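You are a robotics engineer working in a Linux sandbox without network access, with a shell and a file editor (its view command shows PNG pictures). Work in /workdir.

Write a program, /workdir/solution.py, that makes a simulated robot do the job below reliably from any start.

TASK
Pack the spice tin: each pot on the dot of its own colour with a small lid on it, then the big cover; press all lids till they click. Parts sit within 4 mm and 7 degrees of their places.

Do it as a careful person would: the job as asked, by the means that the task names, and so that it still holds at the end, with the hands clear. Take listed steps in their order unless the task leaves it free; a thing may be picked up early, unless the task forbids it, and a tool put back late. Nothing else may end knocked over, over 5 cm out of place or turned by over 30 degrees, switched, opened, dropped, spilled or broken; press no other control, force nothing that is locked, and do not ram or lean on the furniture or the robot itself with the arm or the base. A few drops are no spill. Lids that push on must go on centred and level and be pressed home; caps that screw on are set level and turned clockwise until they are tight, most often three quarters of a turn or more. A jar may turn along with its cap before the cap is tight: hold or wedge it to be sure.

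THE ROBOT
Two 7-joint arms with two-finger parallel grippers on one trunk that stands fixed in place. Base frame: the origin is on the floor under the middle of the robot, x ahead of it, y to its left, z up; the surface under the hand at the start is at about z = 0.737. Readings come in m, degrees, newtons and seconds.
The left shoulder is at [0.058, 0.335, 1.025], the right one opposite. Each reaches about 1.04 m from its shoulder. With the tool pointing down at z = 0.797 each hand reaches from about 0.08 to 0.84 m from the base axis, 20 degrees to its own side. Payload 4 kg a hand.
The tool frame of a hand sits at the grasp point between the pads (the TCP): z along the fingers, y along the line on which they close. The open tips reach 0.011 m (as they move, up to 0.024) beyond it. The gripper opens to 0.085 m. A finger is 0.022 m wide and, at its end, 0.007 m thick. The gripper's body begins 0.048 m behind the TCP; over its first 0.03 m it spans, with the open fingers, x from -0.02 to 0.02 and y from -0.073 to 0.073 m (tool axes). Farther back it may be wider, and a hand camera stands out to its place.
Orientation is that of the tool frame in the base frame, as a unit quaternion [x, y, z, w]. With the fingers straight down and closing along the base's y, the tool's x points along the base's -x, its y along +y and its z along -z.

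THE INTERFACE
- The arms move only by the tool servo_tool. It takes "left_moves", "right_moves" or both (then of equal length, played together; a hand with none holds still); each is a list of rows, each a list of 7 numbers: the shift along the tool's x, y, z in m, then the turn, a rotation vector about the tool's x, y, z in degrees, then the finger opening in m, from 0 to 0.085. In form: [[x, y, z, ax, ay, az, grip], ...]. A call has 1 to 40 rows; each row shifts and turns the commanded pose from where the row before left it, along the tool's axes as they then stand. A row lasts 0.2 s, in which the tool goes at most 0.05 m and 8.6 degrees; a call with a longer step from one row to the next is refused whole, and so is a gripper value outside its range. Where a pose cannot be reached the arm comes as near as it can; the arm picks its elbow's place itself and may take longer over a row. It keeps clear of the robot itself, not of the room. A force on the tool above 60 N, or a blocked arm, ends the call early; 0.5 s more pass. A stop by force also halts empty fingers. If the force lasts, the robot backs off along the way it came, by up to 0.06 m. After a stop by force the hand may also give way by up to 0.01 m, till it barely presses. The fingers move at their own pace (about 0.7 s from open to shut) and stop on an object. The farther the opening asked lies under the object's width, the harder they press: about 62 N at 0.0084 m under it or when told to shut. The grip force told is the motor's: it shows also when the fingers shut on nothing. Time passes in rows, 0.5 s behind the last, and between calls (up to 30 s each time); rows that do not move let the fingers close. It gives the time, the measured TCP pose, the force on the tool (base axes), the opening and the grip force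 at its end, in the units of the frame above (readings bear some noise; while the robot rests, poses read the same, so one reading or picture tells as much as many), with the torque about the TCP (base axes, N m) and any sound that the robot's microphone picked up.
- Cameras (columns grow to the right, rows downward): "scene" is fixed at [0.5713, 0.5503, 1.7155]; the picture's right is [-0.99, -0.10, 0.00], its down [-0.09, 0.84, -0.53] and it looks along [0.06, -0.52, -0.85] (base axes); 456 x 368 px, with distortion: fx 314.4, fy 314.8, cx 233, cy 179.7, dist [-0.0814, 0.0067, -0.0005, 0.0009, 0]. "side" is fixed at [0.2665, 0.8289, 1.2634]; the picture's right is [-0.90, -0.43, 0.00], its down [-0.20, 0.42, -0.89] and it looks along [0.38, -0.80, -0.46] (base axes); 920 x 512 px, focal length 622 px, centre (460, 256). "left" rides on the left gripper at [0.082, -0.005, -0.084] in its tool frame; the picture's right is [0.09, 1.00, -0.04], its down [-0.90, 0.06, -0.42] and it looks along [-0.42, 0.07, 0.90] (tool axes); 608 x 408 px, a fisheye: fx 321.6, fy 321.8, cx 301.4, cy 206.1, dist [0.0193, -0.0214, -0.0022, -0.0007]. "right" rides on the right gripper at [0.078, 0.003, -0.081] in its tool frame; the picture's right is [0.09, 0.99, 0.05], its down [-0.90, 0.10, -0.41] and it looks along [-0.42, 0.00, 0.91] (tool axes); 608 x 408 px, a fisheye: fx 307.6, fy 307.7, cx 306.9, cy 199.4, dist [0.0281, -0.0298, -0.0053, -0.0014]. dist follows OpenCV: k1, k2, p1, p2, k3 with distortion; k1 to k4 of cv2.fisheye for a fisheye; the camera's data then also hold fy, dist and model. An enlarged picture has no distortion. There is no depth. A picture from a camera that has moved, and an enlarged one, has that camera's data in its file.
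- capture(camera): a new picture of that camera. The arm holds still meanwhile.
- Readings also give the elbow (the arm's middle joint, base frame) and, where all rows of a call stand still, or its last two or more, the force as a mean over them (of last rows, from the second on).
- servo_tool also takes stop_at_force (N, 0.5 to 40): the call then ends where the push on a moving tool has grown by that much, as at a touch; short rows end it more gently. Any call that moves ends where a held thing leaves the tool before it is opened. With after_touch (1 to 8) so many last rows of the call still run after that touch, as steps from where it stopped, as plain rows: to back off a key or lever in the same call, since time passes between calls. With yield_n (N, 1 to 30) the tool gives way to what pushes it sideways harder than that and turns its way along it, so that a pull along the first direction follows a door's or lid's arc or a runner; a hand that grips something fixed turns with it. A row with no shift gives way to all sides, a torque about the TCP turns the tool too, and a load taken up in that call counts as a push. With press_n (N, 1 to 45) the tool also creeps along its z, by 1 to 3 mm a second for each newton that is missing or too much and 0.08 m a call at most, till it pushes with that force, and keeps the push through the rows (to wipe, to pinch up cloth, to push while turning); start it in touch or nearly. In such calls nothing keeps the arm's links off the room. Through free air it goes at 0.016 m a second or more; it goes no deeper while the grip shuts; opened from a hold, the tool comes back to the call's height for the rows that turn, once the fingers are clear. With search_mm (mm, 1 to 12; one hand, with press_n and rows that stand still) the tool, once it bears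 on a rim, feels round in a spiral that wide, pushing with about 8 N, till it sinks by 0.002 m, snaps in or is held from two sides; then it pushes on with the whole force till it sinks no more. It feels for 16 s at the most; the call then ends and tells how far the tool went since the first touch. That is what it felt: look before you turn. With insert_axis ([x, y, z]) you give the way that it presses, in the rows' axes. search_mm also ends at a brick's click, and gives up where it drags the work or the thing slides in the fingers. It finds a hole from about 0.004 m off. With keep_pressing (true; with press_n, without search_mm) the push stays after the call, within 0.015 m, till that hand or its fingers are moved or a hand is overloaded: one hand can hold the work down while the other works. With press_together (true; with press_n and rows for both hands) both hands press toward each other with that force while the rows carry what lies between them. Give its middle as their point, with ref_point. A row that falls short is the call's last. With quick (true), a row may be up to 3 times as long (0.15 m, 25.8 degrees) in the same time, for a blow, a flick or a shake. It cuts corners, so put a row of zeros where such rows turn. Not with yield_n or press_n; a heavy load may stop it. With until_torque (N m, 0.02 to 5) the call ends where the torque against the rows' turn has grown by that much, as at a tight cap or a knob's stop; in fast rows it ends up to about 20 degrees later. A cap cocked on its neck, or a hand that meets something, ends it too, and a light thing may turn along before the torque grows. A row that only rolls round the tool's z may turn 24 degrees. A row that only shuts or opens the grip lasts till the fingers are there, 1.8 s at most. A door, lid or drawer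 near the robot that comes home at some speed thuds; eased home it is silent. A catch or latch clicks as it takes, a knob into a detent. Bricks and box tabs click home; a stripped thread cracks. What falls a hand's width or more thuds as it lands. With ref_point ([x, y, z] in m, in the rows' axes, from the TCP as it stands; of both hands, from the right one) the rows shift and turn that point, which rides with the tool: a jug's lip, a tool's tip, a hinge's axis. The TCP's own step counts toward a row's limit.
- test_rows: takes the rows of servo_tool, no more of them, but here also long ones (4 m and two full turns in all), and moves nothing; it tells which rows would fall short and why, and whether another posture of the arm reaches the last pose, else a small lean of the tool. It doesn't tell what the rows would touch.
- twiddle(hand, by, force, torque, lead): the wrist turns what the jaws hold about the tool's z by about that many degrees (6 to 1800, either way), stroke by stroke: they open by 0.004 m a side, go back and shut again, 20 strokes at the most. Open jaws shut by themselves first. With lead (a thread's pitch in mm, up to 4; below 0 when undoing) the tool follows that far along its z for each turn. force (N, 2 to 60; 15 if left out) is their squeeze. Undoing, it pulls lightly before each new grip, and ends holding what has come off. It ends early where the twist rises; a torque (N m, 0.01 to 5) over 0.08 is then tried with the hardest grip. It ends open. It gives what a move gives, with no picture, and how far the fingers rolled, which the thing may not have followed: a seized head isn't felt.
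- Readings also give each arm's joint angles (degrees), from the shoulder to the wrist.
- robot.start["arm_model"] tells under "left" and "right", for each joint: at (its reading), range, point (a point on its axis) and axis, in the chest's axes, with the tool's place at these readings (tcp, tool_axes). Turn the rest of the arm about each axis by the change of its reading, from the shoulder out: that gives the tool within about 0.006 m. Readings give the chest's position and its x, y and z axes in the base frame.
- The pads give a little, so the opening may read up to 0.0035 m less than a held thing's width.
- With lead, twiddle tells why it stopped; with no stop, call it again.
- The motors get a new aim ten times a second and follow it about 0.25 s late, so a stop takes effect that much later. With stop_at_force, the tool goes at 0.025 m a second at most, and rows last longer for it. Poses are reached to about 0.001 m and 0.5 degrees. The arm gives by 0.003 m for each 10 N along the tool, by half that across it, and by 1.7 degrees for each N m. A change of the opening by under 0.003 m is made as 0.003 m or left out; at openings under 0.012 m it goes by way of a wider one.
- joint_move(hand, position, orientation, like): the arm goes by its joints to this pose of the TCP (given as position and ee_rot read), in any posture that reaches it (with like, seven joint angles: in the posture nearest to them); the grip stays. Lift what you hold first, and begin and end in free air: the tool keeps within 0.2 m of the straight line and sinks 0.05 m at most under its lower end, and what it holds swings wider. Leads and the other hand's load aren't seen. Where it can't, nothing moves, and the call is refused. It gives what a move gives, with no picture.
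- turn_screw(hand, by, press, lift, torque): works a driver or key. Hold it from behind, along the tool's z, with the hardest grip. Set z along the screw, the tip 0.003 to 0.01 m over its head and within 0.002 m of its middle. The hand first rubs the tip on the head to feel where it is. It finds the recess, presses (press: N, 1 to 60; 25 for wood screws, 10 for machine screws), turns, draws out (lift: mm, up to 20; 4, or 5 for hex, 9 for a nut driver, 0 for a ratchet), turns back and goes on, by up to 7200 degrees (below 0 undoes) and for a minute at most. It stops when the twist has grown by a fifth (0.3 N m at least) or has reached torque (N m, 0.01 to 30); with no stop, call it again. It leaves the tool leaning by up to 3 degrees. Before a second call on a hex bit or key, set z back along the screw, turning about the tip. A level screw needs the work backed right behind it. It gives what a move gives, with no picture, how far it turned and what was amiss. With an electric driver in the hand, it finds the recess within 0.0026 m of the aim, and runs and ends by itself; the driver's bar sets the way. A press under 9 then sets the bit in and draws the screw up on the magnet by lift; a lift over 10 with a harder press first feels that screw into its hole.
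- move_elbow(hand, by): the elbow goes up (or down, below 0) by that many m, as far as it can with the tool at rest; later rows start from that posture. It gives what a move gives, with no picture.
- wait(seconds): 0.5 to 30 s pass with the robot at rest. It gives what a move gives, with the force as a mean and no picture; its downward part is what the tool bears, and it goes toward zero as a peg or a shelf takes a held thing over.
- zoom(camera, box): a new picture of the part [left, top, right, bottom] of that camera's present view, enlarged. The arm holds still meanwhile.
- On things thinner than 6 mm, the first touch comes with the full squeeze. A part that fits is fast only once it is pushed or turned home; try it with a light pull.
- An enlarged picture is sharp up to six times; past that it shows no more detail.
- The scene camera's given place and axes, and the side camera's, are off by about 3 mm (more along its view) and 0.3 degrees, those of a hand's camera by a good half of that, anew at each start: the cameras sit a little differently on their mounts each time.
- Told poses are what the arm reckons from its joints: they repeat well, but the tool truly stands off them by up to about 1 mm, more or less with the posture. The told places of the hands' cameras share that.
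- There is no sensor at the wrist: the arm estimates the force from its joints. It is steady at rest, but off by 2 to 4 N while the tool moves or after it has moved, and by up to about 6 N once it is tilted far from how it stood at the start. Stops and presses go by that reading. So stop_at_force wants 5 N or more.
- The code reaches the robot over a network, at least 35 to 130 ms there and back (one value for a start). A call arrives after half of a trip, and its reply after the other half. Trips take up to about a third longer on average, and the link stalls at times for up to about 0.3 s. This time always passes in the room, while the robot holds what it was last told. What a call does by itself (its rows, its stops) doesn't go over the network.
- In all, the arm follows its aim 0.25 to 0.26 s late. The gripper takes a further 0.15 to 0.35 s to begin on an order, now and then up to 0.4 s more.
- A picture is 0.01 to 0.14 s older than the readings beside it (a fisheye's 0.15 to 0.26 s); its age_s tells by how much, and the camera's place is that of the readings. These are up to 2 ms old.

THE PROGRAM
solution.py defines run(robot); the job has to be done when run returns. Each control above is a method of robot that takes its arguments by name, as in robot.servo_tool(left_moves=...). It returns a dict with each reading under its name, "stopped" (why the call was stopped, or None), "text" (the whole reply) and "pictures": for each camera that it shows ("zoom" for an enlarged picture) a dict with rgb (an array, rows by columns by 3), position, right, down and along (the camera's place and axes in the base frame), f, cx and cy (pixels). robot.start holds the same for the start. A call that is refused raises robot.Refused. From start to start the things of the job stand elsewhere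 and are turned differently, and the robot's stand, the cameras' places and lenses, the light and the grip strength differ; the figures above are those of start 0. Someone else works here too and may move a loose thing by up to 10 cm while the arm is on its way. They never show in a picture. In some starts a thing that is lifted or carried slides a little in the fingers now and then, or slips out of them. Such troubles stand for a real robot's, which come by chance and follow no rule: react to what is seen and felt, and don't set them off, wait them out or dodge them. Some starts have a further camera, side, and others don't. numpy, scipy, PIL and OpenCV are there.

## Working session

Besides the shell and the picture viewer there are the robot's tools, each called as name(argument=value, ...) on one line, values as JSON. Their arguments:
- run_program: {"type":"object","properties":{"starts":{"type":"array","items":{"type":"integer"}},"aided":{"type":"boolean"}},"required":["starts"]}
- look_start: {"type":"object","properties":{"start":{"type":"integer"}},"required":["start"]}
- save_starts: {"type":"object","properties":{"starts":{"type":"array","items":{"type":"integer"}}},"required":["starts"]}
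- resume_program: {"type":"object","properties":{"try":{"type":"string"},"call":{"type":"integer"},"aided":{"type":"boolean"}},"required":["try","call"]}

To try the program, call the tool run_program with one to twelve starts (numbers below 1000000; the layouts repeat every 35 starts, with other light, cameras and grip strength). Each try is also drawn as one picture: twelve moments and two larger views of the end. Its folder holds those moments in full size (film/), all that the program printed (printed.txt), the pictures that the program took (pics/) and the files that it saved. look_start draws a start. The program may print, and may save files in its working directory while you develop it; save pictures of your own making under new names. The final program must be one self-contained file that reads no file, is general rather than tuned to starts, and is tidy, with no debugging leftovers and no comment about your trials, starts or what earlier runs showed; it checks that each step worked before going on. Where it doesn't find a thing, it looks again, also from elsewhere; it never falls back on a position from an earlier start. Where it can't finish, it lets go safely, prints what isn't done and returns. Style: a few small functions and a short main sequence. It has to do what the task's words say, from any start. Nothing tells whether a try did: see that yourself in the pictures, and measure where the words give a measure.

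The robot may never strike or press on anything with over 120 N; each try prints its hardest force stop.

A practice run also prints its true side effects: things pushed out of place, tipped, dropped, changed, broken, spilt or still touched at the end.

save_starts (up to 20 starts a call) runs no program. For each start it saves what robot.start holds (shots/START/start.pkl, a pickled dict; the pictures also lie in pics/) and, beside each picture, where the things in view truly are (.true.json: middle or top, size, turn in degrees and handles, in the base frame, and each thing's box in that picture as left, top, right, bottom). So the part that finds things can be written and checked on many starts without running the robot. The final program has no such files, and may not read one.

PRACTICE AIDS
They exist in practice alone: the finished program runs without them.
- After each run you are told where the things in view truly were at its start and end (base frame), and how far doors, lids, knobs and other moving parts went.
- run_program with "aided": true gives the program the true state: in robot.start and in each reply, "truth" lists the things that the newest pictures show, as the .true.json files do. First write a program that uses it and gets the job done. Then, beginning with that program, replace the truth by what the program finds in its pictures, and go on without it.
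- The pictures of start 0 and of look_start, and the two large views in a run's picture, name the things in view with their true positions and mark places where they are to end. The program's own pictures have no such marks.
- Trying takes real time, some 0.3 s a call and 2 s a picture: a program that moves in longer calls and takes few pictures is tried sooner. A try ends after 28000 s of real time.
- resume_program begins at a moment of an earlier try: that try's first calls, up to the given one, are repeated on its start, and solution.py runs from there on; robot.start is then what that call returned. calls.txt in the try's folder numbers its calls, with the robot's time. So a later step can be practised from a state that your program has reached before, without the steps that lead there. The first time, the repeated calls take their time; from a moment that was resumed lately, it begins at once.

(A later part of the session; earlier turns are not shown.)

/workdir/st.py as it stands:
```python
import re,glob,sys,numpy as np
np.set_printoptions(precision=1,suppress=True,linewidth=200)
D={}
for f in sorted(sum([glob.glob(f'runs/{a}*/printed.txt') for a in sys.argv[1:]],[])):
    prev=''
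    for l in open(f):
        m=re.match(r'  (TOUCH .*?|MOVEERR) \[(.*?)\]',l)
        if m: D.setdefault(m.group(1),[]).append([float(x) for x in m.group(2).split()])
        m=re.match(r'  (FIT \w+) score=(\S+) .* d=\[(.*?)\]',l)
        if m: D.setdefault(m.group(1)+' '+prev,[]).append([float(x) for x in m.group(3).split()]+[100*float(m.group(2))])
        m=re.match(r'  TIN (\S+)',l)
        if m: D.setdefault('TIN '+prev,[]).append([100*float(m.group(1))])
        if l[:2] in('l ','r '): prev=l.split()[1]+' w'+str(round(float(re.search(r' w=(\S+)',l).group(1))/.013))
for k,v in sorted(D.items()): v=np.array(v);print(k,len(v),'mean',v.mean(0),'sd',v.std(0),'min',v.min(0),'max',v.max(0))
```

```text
truly, at the start (base frame, m): spice tin middle [0.721, 0.036, 0.767], turned -81.0 degrees; turmeric pot middle [0.569, 0.332, 0.759], turned 87.0 degrees; chilli pot middle [0.697, 0.389, 0.759], turned 46.0 degrees; coriander pot middle [0.572, 0.248, 0.759], turned 6.0 degrees; mustard pot middle [0.633, 0.322, 0.759], turned -48.0 degrees; salt pot middle [0.771, 0.302, 0.759], turned 135.0 degrees; cumin pot middle [0.668, 0.192, 0.759], turned 140.0 degrees; lentil pot middle [0.738, 0.242, 0.759], turned -72.0 degrees; pot lid middle [0.451, 0.278, 0.747], turned -31.0 degrees; pot lid middle [0.779, 0.381, 0.751], turned -172.0 degrees; pot lid middle [0.586, -0.142, 0.751], turned 80.0 degrees; pot lid middle [0.585, -0.213, 0.751], turned -40.0 degrees; pot lid middle [0.587, -0.346, 0.751], turned 78.0 degrees; pot lid middle [0.701, -0.134, 0.751], turned 61.0 degrees; pot lid middle [0.771, -0.154, 0.751], turned 45.0 degrees; tin cover middle [0.733, -0.285, 0.758], turned -118.0 degrees
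truly, at the end (base frame, m): spice tin middle [0.721, 0.036, 0.767], turned -81.0 degrees; turmeric pot middle [0.72, 0.036, 0.759], turned 63.0 degrees; chilli pot middle [0.73, -0.021, 0.759], turned 13.0 degrees; coriander pot middle [0.776, 0.015, 0.759], turned -8.0 degrees; mustard pot middle [0.767, 0.073, 0.759], turned -67.0 degrees; salt pot middle [0.712, 0.094, 0.759], turned 117.0 degrees; cumin pot middle [0.667, 0.057, 0.759], turned 128.0 degrees; lentil pot middle [0.676, 0.0, 0.759], turned -93.0 degrees; pot lid middle [0.72, 0.036, 0.782], turned -47.0 degrees; pot lid middle [0.767, 0.073, 0.782], turned 165.0 degrees; pot lid middle [0.776, 0.015, 0.782], turned 98.0 degrees; pot lid middle [0.712, 0.094, 0.782], turned 17.0 degrees; pot lid middle [0.73, -0.021, 0.782], turned 145.0 degrees; pot lid middle [0.667, 0.057, 0.782], turned 114.0 degrees; pot lid middle [0.676, 0.0, 0.782], turned 96.0 degrees; tin cover middle [0.721, 0.036, 0.807], turned -93.0 degrees
] ['stops so far: 1']
The tin is packed and all lids have clicked.
                                                                                                                                                                                                                                                                                                                                                                                                                                                                                                                                                                                                                                                                                                                                                                                                                                                                                                                                                                                                                                                                                                                                                                                                                                                                                                                                                                           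                                                                                                                                                                                                                                                                                                                                                                                                                                                                                                                                                                                                                                                                                                                                                                                                                                                                                                                                                                                                                 TROUBLES ['the small lid has moved'] OFF [1.0, 0.2, 0.2, 0.4, 1.1, 1.4, 1.3] LID [25, 25, 25, 25, 25, 25, 25] COVER 0.0 43.0 TILT []

start 119: the program ran to its end; ended at 493 s after 292 calls; force stops 0; side effects: none; picture: runs/015_start119/film.png
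truly, at the start (base frame, m): spice tin middle [0.707, -0.101, 0.766], turned -104.0 degrees; turmeric pot middle [0.684, -0.491, 0.757], turned -77.0 degrees; chilli pot middle [0.784, -0.463, 0.757], turned 31.0 degrees; coriander pot middle [0.673, -0.299, 0.757], turned 95.0 degrees; mustard pot middle [0.571, -0.393, 0.757], turned -136.0 degrees; salt pot middle [0.581, -0.479, 0.757], turned -62.0 degrees; cumin pot middle [0.791, -0.366, 0.757], turned 86.0 degrees; lentil pot middle [0.675, -0.396, 0.757], turned 97.0 degrees; pot lid middle [0.441, 0.14, 0.745], turned 19.0 degrees; pot lid middle [0.777, -0.293, 0.749], turned -23.0 degrees; pot lid middle [0.635, 0.333, 0.749], turned 43.0 degrees; pot lid middle [0.594, 0.221, 0.749], turned 22.0 degrees; pot lid middle [0.372, -0.329, 0.745], turned 157.0 degrees; pot lid middle [0.73, 0.299, 0.749], turned -59.0 degrees; pot lid middle [0.804, 0.25, 0.749], turned -7.0 degrees; tin cover middle [0.72, 0.133, 0.756], turned 163.0 degrees
truly, at the end (base frame, m): spice tin middle [0.709, -0.1, 0.766], turned -105.0 degrees; turmeric pot middle [0.708, -0.1, 0.757], turned -42.0 degrees; chilli pot middle [0.693, -0.159, 0.757], turned 57.0 degrees; coriander pot middle [0.751, -0.141, 0.757], turned 107.0 degrees; mustard pot middle [0.766, -0.083, 0.757], turned -110.0 degrees; salt pot middle [0.723, -0.041, 0.757], turned -23.0 degrees; cumin pot middle [0.666, -0.057, 0.757], turned 113.0 degrees; lentil pot middle [0.65, -0.116, 0.757], turned 124.0 degrees; pot lid middle [0.766, -0.083, 0.782], turned -13.0 degrees; pot lid middle [0.723, -0.041, 0.782], turned -3.0 degrees; pot lid middle [0.65, -0.116, 0.782], turned -25.0 degrees; pot lid middle [0.666, -0.057, 0.782], turned -31.0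 degrees; pot lid middle [0.708, -0.1, 0.782], turned 136.0 degrees; pot lid middle [0.693, -0.159, 0.782], turned -131.0 degrees; pot lid middle [0.752, -0.141, 0.782], turned -72.0 degrees; tin cover middle [0.709, -0.1, 0.807], turned 147.0 degrees
7   2  21 115  -2  58   3] ['stops so far: 1']
The tin is packed and all lids have clicked.
                                                                                                                                                                                                                                                                                                                                                                                                                                                                                                                                                                                                                                                                                                                                                                                                                                                                                                                                                                                                                                                                                                                                                                                                                                                                                                                                                                                                                                                                                                                                                                                                                                                                                                                                                                                                                                                                                                                                                                                                                                                                                                                                        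                                                                                                                                                                                                                                                    TROUBLES [] OFF [1.0, 2.4, 2.2, 1.8, 0.1, 0.3, 0.3] LID [26, 26, 26, 26, 26, 26, 26] COVER 0.0 42.7 TILT []

start 120: the program ran to its end; ended at 475 s after 285 calls; force stops 0; side effects: none; picture: runs/015_start120/film.png
truly, at the start (base frame, m): spice tin middle [0.709, -0.101, 0.772], turned -82.0 degrees; turmeric pot middle [0.743, 0.208, 0.763], turned 175.0 degrees; chilli pot middle [0.689, 0.312, 0.763], turned -5.0 degrees; coriander pot middle [0.673, 0.135, 0.763], turned -27.0 degrees; mustard pot middle [0.758, 0.138, 0.763], turned -124.0 degrees; salt pot middle [0.574, 0.11, 0.763], turned -97.0 degrees; cumin pot middle [0.562, 0.208, 0.763], turned 169.0 degrees; lentil pot middle [0.67, 0.233, 0.763], turned -71.0 degrees; pot lid middle [0.407, 0.179, 0.75], turned 125.0 degrees; pot lid middle [0.765, 0.285, 0.754], turned 117.0 degrees; pot lid middle [0.57, -0.3, 0.754], turned -103.0 degrees; pot lid middle [0.594, -0.373, 0.754], turned -169.0 degrees; pot lid middle [0.441, -0.353, 0.75], turned 51.0 degrees; pot lid middle [0.662, -0.299, 0.754], turned -94.0 degrees; pot lid middle [0.778, -0.268, 0.754], turned 24.0 degrees; tin cover middle [0.741, -0.423, 0.762], turned -54.0 degrees
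truly, at the end (base frame, m): spice tin middle [0.71, -0.101, 0.772], turned -82.0 degrees; turmeric pot middle [0.71, -0.101, 0.763], turned 152.0 degrees; chilli pot middle [0.719, -0.164, 0.763], turned -40.0 degrees; coriander pot middle [0.769, -0.125, 0.763], turned -50.0 degrees; mustard pot middle [0.762, -0.062, 0.763], turned -137.0 degrees; salt pot middle [0.702, -0.037, 0.763], turned -113.0 degrees; cumin pot middle [0.651, -0.076, 0.763], turned 148.0 degrees; lentil pot middle [0.66, -0.14, 0.763], turned -100.0 degrees; pot lid middle [0.71, -0.101, 0.789], turned 116.0 degrees; pot lid middle [0.762, -0.062, 0.789], turned 92.0 degrees; pot lid middle [0.702, -0.037, 0.789], turned -79.0 degrees; pot lid middle [0.66, -0.14, 0.789], turned -129.0 degrees; pot lid middle [0.769, -0.125, 0.789], turned 70.0 degrees; pot lid middle [0.651, -0.076, 0.789], turned -58.0 degrees; pot lid middle [0.719, -0.164, 0.789], turned 57.0 degrees; tin cover middle [0.71, -0.101, 0.816], turned -27.0 degrees
 14 114  -1  58   3] []
The tin is packed and all lids have clicked.
                                                                                                                                                                                                                                                                                                                                                                                                                                                                                                                                                                                                                                                                                                                                                                                                                                                                                                                                                                                                                                                                                                                                                                                                                                                                                                                                                    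                                                                                                                                                                                                                                                                                                                                                                                                                                                                                                                                                                                                                                                                                                                                                                                                                                                                                                                                                                                                                                        TROUBLES ['the fingers are empty'] OFF [0.0, 0.8, 1.4, 1.0, 1.1, 1.1, 0.8] LID [26, 26, 26, 26, 26, 26, 26] COVER 0.0 43.3 TILT []

start 121: the program ran to its end; ended at 473 s after 287 calls; force stops 0; side effects: none; picture: runs/015_start121/film.png
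truly, at the start (base frame, m): spice tin middle [0.701, -0.051, 0.775], turned -96.0 degrees; turmeric pot middle [0.659, 0.335, 0.766], turned 88.0 degrees; chilli pot middle [0.55, 0.257, 0.766], turned -15.0 degrees; coriander pot middle [0.772, 0.153, 0.766], turned -35.0 degrees; mustard pot middle [0.762, 0.235, 0.766], turned 153.0 degrees; salt pot middle [0.684, 0.168, 0.766], turned 72.0 degrees; cumin pot middle [0.57, 0.174, 0.766], turned 105.0 degrees; lentil pot middle [0.664, 0.244, 0.766], turned -117.0 degrees; pot lid middle [0.566, 0.368, 0.758], turned -131.0 degrees; pot lid middle [0.78, 0.336, 0.758], turned 165.0 degrees; pot lid middle [0.598, -0.241, 0.758], turned 157.0 degrees; pot lid middle [0.599, -0.334, 0.758], turned 36.0 degrees; pot lid middle [0.478, -0.312, 0.754], turned -168.0 degrees; pot lid middle [0.692, -0.208, 0.758], turned 169.0 degrees; pot lid middle [0.796, -0.206, 0.758], turned 105.0 degrees; tin cover middle [0.769, -0.374, 0.765], turned 22.0 degrees
truly, at the end (base frame, m): spice tin middle [0.701, -0.051, 0.775], turned -96.0 degrees; turmeric pot middle [0.702, -0.052, 0.766], turned 57.0 degrees; chilli pot middle [0.695, -0.112, 0.766], turned -46.0 degrees; coriander pot middle [0.751, -0.088, 0.766], turned -51.0 degrees; mustard pot middle [0.758, -0.028, 0.766], turned 134.0 degrees; salt pot middle [0.709, 0.009, 0.766], turned 60.0 degrees; cumin pot middle [0.653, -0.015, 0.766], turned 91.0 degrees; lentil pot middle [0.646, -0.076, 0.766], turned -144.0 degrees; pot lid middle [0.702, -0.052, 0.791], turned -166.0 degrees; pot lid middle [0.758, -0.028, 0.791], turned 138.0 degrees; pot lid middle [0.653, -0.015, 0.791], turned -169.0 degrees; pot lid middle [0.695, -0.112, 0.791], turned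 55.0 degrees; pot lid middle [0.709, 0.009, 0.791], turned -103.0 degrees; pot lid middle [0.646, -0.076, 0.791], turned -171.0 degrees; pot lid middle [0.751, -0.088, 0.791], turned 156.0 degrees; tin cover middle [0.701, -0.051, 0.816], turned 49.0 degrees
3   3  17 115  -1  58   3] ['stops so far: 1']
The tin is packed and all lids have clicked.
                                                                                                                                                                                                                                                                                                                                                                                                                                                                                                                                                                                                                                                                                                                                                                                                                                                                                                                                                                                                                                                                                                                                                                                                                                                                                                                                                                                                                                                                                                                                                                                                                                                                                                                                                                                                                                                                                                                                                                                                                                                                                                                                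                                                                                                                                                                                                                                                            TROUBLES [] OFF [1.4, 1.1, 2.2, 1.8, 1.6, 1.0, 0.4] LID [26, 26, 26, 26, 26, 26, 26] COVER 0.0 42.5 TILT []

start 122: the program ran to its end; ended at 537 s after 307 calls; force stops 0; side effects: none; picture: runs/015_start122/film.png
truly, at the start (base frame, m): spice tin middle [0.6, 0.014, 0.779], turned -176.0 degrees; turmeric pot middle [0.63, 0.219, 0.77], turned 88.0 degrees; chilli pot middle [0.739, 0.25, 0.77], turned 85.0 degrees; coriander pot middle [0.529, 0.234, 0.77], turned -25.0 degrees; mustard pot middle [0.621, 0.312, 0.77], turned 136.0 degrees; salt pot middle [0.552, 0.301, 0.77], turned 144.0 degrees; cumin pot middle [0.639, 0.404, 0.77], turned 5.0 degrees; lentil pot middle [0.727, 0.343, 0.77], turned 96.0 degrees; pot lid middle [0.427, 0.247, 0.758], turned -86.0 degrees; pot lid middle [0.718, 0.414, 0.761], turned -27.0 degrees; pot lid middle [0.569, -0.209, 0.761], turned 171.0 degrees; pot lid middle [0.566, -0.32, 0.761], turned -26.0 degrees; pot lid middle [0.425, -0.37, 0.758], turned 85.0 degrees; pot lid middle [0.659, -0.183, 0.761], turned 18.0 degrees; pot lid middle [0.751, -0.179, 0.761], turned 176.0 degrees; tin cover middle [0.715, -0.326, 0.769], turned -105.0 degrees
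truly, at the end (base frame, m): spice tin middle [0.6, 0.015, 0.779], turned -176.0 degrees; turmeric pot middle [0.599, 0.016, 0.77], turned 68.0 degrees; chilli pot middle [0.54, 0.011, 0.77], turned 59.0 degrees; coriander pot middle [0.574, -0.038, 0.77], turned -50.0 degrees; mustard pot middle [0.634, -0.033, 0.77], turned 106.0 degrees; salt pot middle [0.659, 0.02, 0.77], turned 121.0 degrees; cumin pot middle [0.626, 0.07, 0.77], turned -28.0 degrees; lentil pot middle [0.566, 0.065, 0.77], turned 67.0 degrees; pot lid middle [0.599, 0.016, 0.794], turned -105.0 degrees; pot lid middle [0.659, 0.02, 0.794], turned -42.0 degrees; pot lid middle [0.626, 0.07, 0.794], turned -137.0 degrees; pot lid middle [0.574, -0.038, 0.794], turned 12.0 degrees; pot lid middle [0.54, 0.011, 0.794], turned 132.0 degrees; pot lid middle [0.566, 0.065, 0.794], turned 53.0 degrees; pot lid middle [0.634, -0.033, 0.794], turned -154.0 degrees; tin cover middle [0.6, 0.015, 0.819], turned -73.0 degrees
0.5] w=0.04 J=[  1   3  15 114  -1  58   3] []
The tin is packed and all lids have clicked.
                                                                                                                                                                                                                                                                                                                                                                                                                                                                                                                                                                                                                                                                                                                                                                                                                                                                                                                                                                                                                                                                                                                                                                                                                                                                                                                                                    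                                                                                                                                                                                                                                                                                                                                                                                                                                                                                                                                                                                                                                                                                                                                                                                                                                                                                                                                                                                                                                        TROUBLES [] OFF [1.4, 1.6, 2.3, 1.7, 0.8, 0.3, 0.5] LID [25, 25, 25, 25, 25, 25, 25] COVER 0.0 41.9 TILT []

start 123: the program ran to its end; ended at 446 s after 267 calls; force stops 0; side effects: none; picture: runs/015_start123/film.png
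truly, at the start (base frame, m): spice tin middle [0.57, 0.053, 0.78], turned -155.0 degrees; turmeric pot middle [0.642, 0.371, 0.77], turned -108.0 degrees; chilli pot middle [0.563, 0.448, 0.77], turned -60.0 degrees; coriander pot middle [0.746, 0.266, 0.77], turned -88.0 degrees; mustard pot middle [0.731, 0.337, 0.77], turned -17.0 degrees; salt pot middle [0.531, 0.291, 0.77], turned 157.0 degrees; cumin pot middle [0.641, 0.275, 0.77], turned 147.0 degrees; lentil pot middle [0.69, 0.441, 0.77], turned -90.0 degrees; pot lid middle [0.436, 0.375, 0.756], turned -127.0 degrees; pot lid middle [0.763, 0.461, 0.761], turned -107.0 degrees; pot lid middle [0.559, -0.149, 0.761], turned -132.0 degrees; pot lid middle [0.579, -0.23, 0.761], turned -19.0 degrees; pot lid middle [0.381, -0.225, 0.756], turned -27.0 degrees; pot lid middle [0.643, -0.105, 0.761], turned -177.0 degrees; pot lid middle [0.745, -0.088, 0.761], turned 170.0 degrees; tin cover middle [0.729, -0.237, 0.769], turned 84.0 degrees
truly, at the end (base frame, m): spice tin middle [0.571, 0.052, 0.78], turned -155.0 degrees; turmeric pot middle [0.571, 0.052, 0.77], turned -139.0 degrees; chilli pot middle [0.511, 0.025, 0.77], turned -109.0 degrees; coriander pot middle [0.565, -0.014, 0.77], turned -117.0 degrees; mustard pot middle [0.625, 0.014, 0.77], turned -48.0 degrees; salt pot middle [0.631, 0.08, 0.77], turned 139.0 degrees; cumin pot middle [0.578, 0.118, 0.77], turned 131.0 degrees; lentil pot middle [0.517, 0.09, 0.77], turned -129.0 degrees; pot lid middle [0.571, 0.052, 0.797], turned -162.0 degrees; pot lid middle [0.517, 0.09, 0.797], turned -147.0 degrees; pot lid middle [0.578, 0.118, 0.797], turned -110.0 degrees; pot lid middle [0.565, -0.014, 0.797], turned 27.0 degrees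; pot lid middle [0.631, 0.08, 0.797], turned 24.0 degrees; pot lid middle [0.511, 0.025, 0.797], turned -176.0 degrees; pot lid middle [0.625, 0.014, 0.797], turned -148.0 degrees; tin cover middle [0.571, 0.052, 0.824], turned 113.0 degrees
2] w=0.0416 J=[  3   2  16 115  -1  58   3] []
The tin is packed and all lids have clicked.
                                                                                                                                                                                                                                                                                                                                                                                                                                                                                                                                                                                                                                                                                                                                                                                                                                                                                                                                                                                                                                                                                                                                                                                                                                                                                                                                                                                                                                                                                                                                                                                                                                                                                                                                                                                                                                                                                                                                                                                                                                                                                                                                                 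                                                                                                                                                                                                                                           TROUBLES [] OFF [0.0, 0.5, 0.7, 0.5, 1.3, 0.7, 1.3] LID [26, 26, 26, 26, 26, 26, 26] COVER 0.0 41.9 TILT []

start 124: the program ran to its end; ended at 434 s after 261 calls; force stops 0; side effects: none; picture: runs/015_start124/film.png
truly, at the start (base frame, m): spice tin middle [0.692, -0.008, 0.766], turned -115.0 degrees; turmeric pot middle [0.556, 0.208, 0.757], turned -128.0 degrees; chilli pot middle [0.744, 0.273, 0.757], turned -101.0 degrees; coriander pot middle [0.757, 0.202, 0.757], turned -52.0 degrees; mustard pot middle [0.657, 0.197, 0.757], turned -48.0 degrees; salt pot middle [0.654, 0.271, 0.757], turned 42.0 degrees; cumin pot middle [0.584, 0.341, 0.757], turned -180.0 degrees; lentil pot middle [0.684, 0.377, 0.757], turned -12.0 degrees; pot lid middle [0.471, 0.296, 0.744], turned 2.0 degrees; pot lid middle [0.762, 0.369, 0.748], turned -39.0 degrees; pot lid middle [0.518, -0.159, 0.748], turned -17.0 degrees; pot lid middle [0.507, -0.252, 0.748], turned 173.0 degrees; pot lid middle [0.419, -0.158, 0.744], turned 67.0 degrees; pot lid middle [0.612, -0.162, 0.748], turned 143.0 degrees; pot lid middle [0.705, -0.169, 0.748], turned -155.0 degrees; tin cover middle [0.65, -0.305, 0.756], turned 165.0 degrees
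truly, at the end (base frame, m): spice tin middle [0.692, -0.009, 0.766], turned -115.0 degrees; turmeric pot middle [0.691, -0.008, 0.757], turned -142.0 degrees; chilli pot middle [0.666, -0.067, 0.757], turned -130.0 degrees; coriander pot middle [0.731, -0.062, 0.757], turned -72.0 degrees; mustard pot middle [0.757, -0.002, 0.757], turned -62.0 degrees; salt pot middle [0.719, 0.051, 0.757], turned 25.0 degrees; cumin pot middle [0.655, 0.044, 0.757], turned 154.0 degrees; lentil pot middle [0.628, -0.015, 0.757], turned -48.0 degrees; pot lid middle [0.691, -0.008, 0.783], turned -20.0 degrees; pot lid middle [0.655, 0.044, 0.783], turned -67.0 degrees; pot lid middle [0.719, 0.051, 0.783], turned 8.0 degrees; pot lid middle [0.628, -0.015, 0.783], turned -133.0 degrees; pot lid middle [0.757, -0.002, 0.783], turned 96.0 degrees; pot lid middle [0.666, -0.067, 0.783], turned 152.0 degrees; pot lid middle [0.731, -0.062, 0.783], turned -114.0 degrees; tin cover middle [0.692, -0.009, 0.81], turned -172.0 degrees
3   3  11 114  -1  58   3] ['stops so far: 2']
The tin is packed and all lids have clicked.
                                                                                                                                                                                                                                                                                                                                                                                                                                                                                                                                                                                                                                                                                                                                                                                                                                                                                                                                                                                                                                                                                                                                                                                                                                                                                                                         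                                                                                                                                                                                                                                                                                                                                                                                                                                                                                                                                                                                                                                                                                                                                                                                                                                                                                                                                                                                                                                                                   TROUBLES [] OFF [1.4, 1.6, 1.3, 1.0, 0.8, 1.2, 2.1] LID [25, 25, 25, 25, 25, 25, 25] COVER 0.0 42.7 TILT []
```

```bash
cd /workdir && cp main.py main_v1.py; for s in 113 120; do grep -m1 -B9 -A4 Trouble runs/015_start$s/printed.txt | cut -c1-230;echo; done; python3 st.py 015; grep -h -c blocked runs/015*/printed.txt | tr '\n' ' '
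```

```text
l put_lid_on>grasp>grip t=62.2 tip=[0.4101 0.281  0.753 ] h=-9 l=5  F=[1.2, 1.5, -2.2] w=0.0149 J=[ -1  33 -11 129  24  15 -23] []
l lower>rise>move t=63.8 tip=[0.4098 0.2804 0.8422] h=-9 l=5  F=[2.2, 1.4, -1.4] w=0.0149 J=[-10  21 -23 123  14  34 -14] []
l lower>hover>move t=65.8 tip=[0.6046 0.3026 0.8423] h=-3 l=5  F=[1.5, 1.5, -1.3] w=0.0149 J=[ -9  40 -19  86  16  51 -12] []
  LOOK 13
  FIT lower score=1.22 at=[0.605  0.302  0.8342] d=[ 0.4 -0.6  5.5]
l put_lid_on>lower>move t=67.4 tip=[0.673  0.2974 0.8421] h=-3 l=5  F=[0.6, 0.6, -0.9] w=0.0149 J=[ -6  48 -18  69  16  60 -10] []
l put_lid_on>lower>touch t=70.0 tip=[0.673  0.2968 0.8019] h=-3 l=5  F=[0.5, 2.1, 1.9] w=0.0149 J=[ -6  51 -17  72  16  55 -10] ['stopped in row 2 (left hand): the force on the tool changed by as much as was asked; the commanded p
l put_lid_on>lower>touch t=71.2 tip=[0.6735 0.2967 0.8019] h=-3 l=5  F=[0.5, 1.2, 0.0] w=0.0149 J=[ -6  51 -17  72  16  55 -10] ['stopped in row 1 (left hand): the force on the tool changed by as much as was asked; the commanded p
  TOUCH lower small lid [ 0.2 -0.5  6. ] lean=5
Trouble: something is in the way.
l clear_hands>rise>move t=72.6 tip=[0.6738 0.2974 0.8785] h=-3 l=5  F=[-1.2, -0.2, -1.9] w=0.0149 J=[ -6  46 -18  66  14  65  -9] []
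l put_down>hover>move t=75.0 tip=[0.4096 0.2808 0.8782] h=-9 l=5  F=[1.2, 1.4, -0.8] w=0.0149 J=[-11  16 -23 120   9  41  -9] []
l clear_hands>put_down>touch t=80.8 tip=[0.4107 0.2801 0.7595] h=-9 l=5  F=[1.3, 1.2, -1.6] w=0.0149 J=[ -1  32 -12 128  22  16 -21] ['stopped in row 4 (left hand): the force on the tool changed by as much as was asked; the comman
  TOUCH put_down  [ 0.6 -1.   6.5] lean=5

r pass_across>grasp>touch t=288.1 tip=[ 0.597  -0.3702  0.7518] h=-4 l=5  F=[0.3, 0.3, 1.0] w=0.0297 J=[-6 46 -3 92  4 37 -2] ['stopped in row 2 (right hand): the force on the tool changed by as much as was asked; the commanded po
  TOUCH grasp small lid [ 0.6 -0.2 -3.9] lean=5
r pass_across>grasp>move t=289.2 tip=[ 0.597  -0.37    0.7538] h=-4 l=5  F=[1.7, 0.3, 0.6] w=0.0297 J=[-6 46 -3 92  4 37 -2] []
r pass_across>grasp>grip t=290.5 tip=[ 0.5971 -0.37    0.7538] h=-4 l=5  F=[1.7, 0.1, 0.7] w=0.014 J=[-6 46 -3 92  3 37 -2] []
r pass_across>rise>move t=292.1 tip=[ 0.597  -0.3703  0.8392] h=-4 l=5  F=[1.8, 0.6, -1.0] w=0.014 J=[-7 38 -4 88  3 49 -2] []
r pass_across>hover>move t=295.0 tip=[ 0.3584 -0.0556  0.84  ] h=43 l=5  F=[1.5, -0.6, -0.1] w=0.014 J=[ 29  25 -17 114  12  37 -10] []
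r pass_across>hover>move t=296.2 tip=[ 0.3618 -0.0551  0.8384] h=43 l=5  F=[-1.3, 0.5, 0.0] w=0.014 J=[ 30  26 -16 114  12  37 -12] []
  LOOK 41
r put_down>hover>move t=297.9 tip=[ 0.4807 -0.1099  0.8384] h=28 l=5  F=[-0.2, 1.0, 0.0] w=0.0 J=[ 19  32 -12 101   9  43  -8] ['heard: thud', 'stopped in row 6 (right hand): the held thing left the tool; the commanded pose is now
Trouble: the fingers are empty.
r clear_hands>rise>move t=299.0 tip=[ 0.4806 -0.11    0.8742] h=28 l=5  F=[1.5, 1.4, -1.7] w=0.0199 J=[ 19  29 -13  99   8  48  -7] []
r park>hover>move t=301.7 tip=[ 0.3795 -0.4003  0.9691] h=-11 l=5  F=[1.9, 0.4, -0.9] w=0.0199 J=[-10   3   4 114  -1  58   2] []
l sweep>hover>move t=303.3 tip=[0.4504 0.3594 0.9597] h=4 l=5  F=[-0.3, -0.3, 0.4] w=0.0851 J=[ -5  12   0 106   0  57   1] []
  LOOK 42

FIT grasp close>grasp>move w4 12 mean [ -0.1  -0.1   0.1 122.2] sd [0.3 0.3 0.3 6.9] min [ -0.6  -0.6  -0.5 112. ] max [  0.6   0.4   0.4 133. ]
FIT grasp pass_across>grasp>move w2 43 mean [ -0.1  -0.1  -2.  119.4] sd [0.2 0.3 0.6 5. ] min [ -0.5  -0.7  -3.1 109. ] max [  0.5   0.8  -0.8 131. ]
FIT grasp put_lid_on>grasp>move w2 87 mean [ -0.    0.   -1.5 115.1] sd [ 0.7  0.6  1.5 17.8] min [-0.9 -0.8 -4.3  8. ] max [  6.2   4.3   8.3 132. ]
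FIT lower lower>hover>move w1 169 mean [ -0.3   0.    0.6 128.6] sd [ 0.7  1.   2.8 10.8] min [-2.3 -2.2 -6.5 98. ] max [  1.8   2.8   7.1 163. ]
FIT lower lower>hover>move w2 12 mean [ -1.    1.1   0.6 114.5] sd [0.6 0.9 1.4 7.8] min [ -1.9  -1.2  -1.4 103. ] max [  0.1   2.4   2.9 125. ]
FIT pack let_go>rise>move w2 84 mean [  0.4   0.    0.4 112.8] sd [0.6 0.5 1.1 8.3] min [-1.  -1.2 -2.9 88. ] max [  1.9   1.2   2.8 127. ]
TIN let_go>rise>move w2 84 mean [98.8] sd [17.7] min [56.5] max [130.6]
TIN lower>hover>move w1 84 mean [100.6] sd [22.2] min [48.1] max [147.8]
TIN lower>hover>move w2 12 mean [72.4] sd [5.2] min [64.6] max [84.2]
TIN measure_tin>hover>move w7 36 mean [148.8] sd [9.] min [132.4] max [167.1]
TIN sweep>hover>move w7 35 mean [76.6] sd [59.4] min [15.3] max [159.7]
TOUCH grasp cover 12 mean [ 0.7  0.1 -0.6] sd [0.3 0.4 1.3] min [ 0.  -0.8 -3. ] max [1.2 0.9 1.2]
TOUCH grasp small lid 128 mean [ 0.3 -0.  -0.7] sd [0.6 0.4 2.6] min [-1.2 -1.  -6.5] max [1.3 0.9 6.1]
TOUCH lower closed pot 84 mean [ 0.4 -0.1 -1.2] sd [0.6 0.4 0.9] min [-0.6 -0.9 -3.3] max [1.7 0.8 1.6]
TOUCH lower cover 12 mean [-0.  -0.  -2.1] sd [0.5 0.3 0.5] min [-0.9 -0.6 -3.2] max [ 1.   0.7 -1.6]
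TOUCH lower small lid 85 mean [ 0.4 -0.1 -0.7] sd [0.4 0.4 1.1] min [-0.5 -0.8 -2.8] max [1.7 1.  6. ]
TOUCH put_down  43 mean [-0.1 -0.1  0.7] sd [0.5 0.5 3.4] min [-1.1 -1.  -5.4] max [0.9 0.7 7.7]
1 0 0 0 0 1 1 0 1 0 0 2 
```

```bash
cd /workdir && grep -h -B1 blocked runs/01[1235]*/printed.txt | sed 's/J=\[[^]]*\]//; s/stopped in//; s/the commanded pose.*//;s/persist>//;s/.stops so far: ..//;s/w=[^ ]*//' | grep -v '^--' | cut -c1-150 | head -40; grep -n -B2 -E "TIN 0\.[45]" runs/015*/printed.txt | grep -E "LOOK|TIN" | cut -c1-60
```

```text
r pack>press t=124.5 tip=[0.5491 0.1378 0.7821] h=44 l=5 33 F=[0.7, 0.6, 32.6]   []
r pack>press t=126.3 tip=[0.5504 0.1384 0.7798] h=44 l=5 45 F=[-1.5, -0.6, 0.9]   ['heard: snap', , ' row 4 (right hand): the arm was blocked; 
l pack>press t=168.7 tip=[0.727  0.2686 0.7808] h=-5 l=17 33 F=[-1.5, 0.8, 32.6]   []
l pack>press t=170.6 tip=[0.7282 0.2696 0.7794] h=-5 l=17 45 F=[-0.9, 0.6, 1.4]   ['heard: snap', , ' row 4 (left hand): the arm was blocked; 
r close>press t=358.4 tip=[0.6716 0.1024 0.8035] h=36 l=9 33 F=[4.1, 1.4, 30.1]   []
r close>press t=360.3 tip=[0.6717 0.1023 0.8024] h=36 l=9 45 F=[0.5, -0.8, 1.7]   ['heard: snap', , ' row 4 (right hand): the arm was blocked; 
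r close>press t=402.8 tip=[0.693  0.079  0.8168] h=33 l=10 33 F=[4.1, 5.0, 29.3]   []
r close>press t=404.8 tip=[0.6924 0.0784 0.8158] h=33 l=10 45 F=[-2.2, 0.5, 1.9]   ['heard: snap', , ' row 4 (right hand): the arm was blocked; 
l pack>press t=169.9 tip=[0.7638 0.2083 0.7968] h=-10 l=5 33 F=[2.8, -1.6, 31.6]   []
l pack>press t=171.8 tip=[0.7636 0.2087 0.7963] h=-10 l=5 45 F=[0.0, -2.6, 1.7]   ['heard: snap', , ' row 4 (left hand): the arm was blocked; 
r close>press t=476.1 tip=[ 0.6648 -0.0328  0.8066] h=27 l=5 33 F=[1.6, 0.8, 31.5]   []
r close>press t=478.0 tip=[ 0.6641 -0.0331  0.8056] h=27 l=5 45 F=[-1.3, -0.8, 2.7]   ['heard: snap', , ' row 4 (right hand): the arm was blocked; 
l pack>press t=292.4 tip=[0.7816 0.3807 0.8034] h=4 l=5 33 F=[2.1, 3.5, 31.4]   []
l pack>press t=294.2 tip=[0.783  0.3811 0.803 ] h=4 l=5 45 F=[0.9, 1.9, 1.8]   ['heard: snap', , ' row 4 (left hand): the arm was blocked; 
l pack>press t=363.2 tip=[0.7812 0.2622 0.7999] h=-6 l=5 33 F=[1.9, 0.7, 32.1]   []
l pack>press t=365.1 tip=[0.7824 0.2623 0.7995] h=-6 l=5 45 F=[0.8, 1.2, 3.8]   ['heard: snap', , ' row 4 (left hand): the arm was blocked; 
l close>press t=482.3 tip=[0.701  0.0431 0.8192] h=-24 l=5 33 F=[2.4, 0.7, 31.0]   []
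l close>press t=484.2 tip=[0.7004 0.0431 0.8181] h=-24 l=5 45 F=[-1.3, 0.9, 1.0]   ['heard: snap', , ' row 4 (left hand): the arm was blocked; 
r close>press t=399.4 tip=[0.6745 0.0372 0.8048] h=31 l=5 33 F=[3.1, 2.1, 31.1]   []
r close>press t=401.3 tip=[0.6748 0.0372 0.8039] h=31 l=5 45 F=[-2.1, 0.3, 1.7]   ['heard: snap', , ' row 4 (right hand): the arm was blocked; 
r close>press t=502.8 tip=[0.7207 0.0351 0.8035] h=29 l=10 33 F=[0.9, -0.3, 29.6]   []
r close>press t=504.7 tip=[0.7209 0.0351 0.8026] h=29 l=10 45 F=[-2.2, -1.3, 1.1]   ['heard: snap', , ' row 4 (right hand): the arm was blocked; 
l close>press t=484.6 tip=[ 0.7116 -0.1014  0.8049] h=-34 l=14 33 F=[5.3, -5.6, 27.9]   []
l close>press t=486.4 tip=[ 0.7114 -0.1013  0.804 ] h=-34 l=14 45 F=[-4.3, -0.2, 1.6]   ['heard: snap', , ' row 4 (left hand): the arm was blocked; 
r close>press t=464.9 tip=[ 0.7029 -0.0508  0.8135] h=24 l=5 33 F=[1.9, 0.4, 31.4]   []
r close>press t=466.7 tip=[ 0.7031 -0.0506  0.8125] h=24 l=5 45 F=[-0.4, -0.5, 0.0]   ['heard: snap', , ' row 4 (right hand): the arm was blocked; 
l pack>press t=383.1 tip=[0.7602 0.201  0.7839] h=-11 l=14 33 F=[2.2, -0.9, 32.4]   []
l pack>press t=385.0 tip=[0.761  0.201  0.7833] h=-11 l=14 45 F=[1.6, -1.5, 2.5]   ['heard: snap', , ' row 4 (left hand): the arm was blocked; 
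r close>press t=426.1 tip=[ 0.6924 -0.0078  0.8063] h=27 l=5 33 F=[3.1, 2.2, 30.4]   []
r close>press t=428.0 tip=[ 0.6927 -0.0078  0.8056] h=27 l=5 45 F=[-1.9, -0.2, 1.5]   ['heard: snap', , ' row 4 (right hand): the arm was blocked; 
runs/015_start115/printed.txt-255-  LOOK 40
runs/015_start115/printed.txt:257:  TIN 0.5148183289752192 [
runs/015_start116/printed.txt-215-  LOOK 35
runs/015_start116/printed.txt:217:  TIN 0.581066780770273 [ 
runs/015_start119/printed.txt-257-  LOOK 40
runs/015_start119/printed.txt:259:  TIN 0.5608466762673672 [
runs/015_start120/printed.txt-234-  LOOK 37
runs/015_start120/printed.txt:236:  TIN 0.5177452924187939 [
runs/015_start121/printed.txt-221-  LOOK 35
runs/015_start121/printed.txt:223:  TIN 0.5615514021990767 [
runs/015_start121/printed.txt-372-  LOOK 57
runs/015_start121/printed.txt:373:  TIN 0.5650265718863716 [
runs/015_start122/printed.txt-17-  LOOK 7
runs/015_start122/printed.txt:18:  TIN 0.4092557821163393 [0
runs/015_start124/printed.txt-186-  LOOK 29
runs/015_start124/printed.txt:188:  TIN 0.4814665909804752 [
runs/015_start124/printed.txt-242-  LOOK 37
runs/015_start124/printed.txt:244:  TIN 0.5524888326322855 [
```

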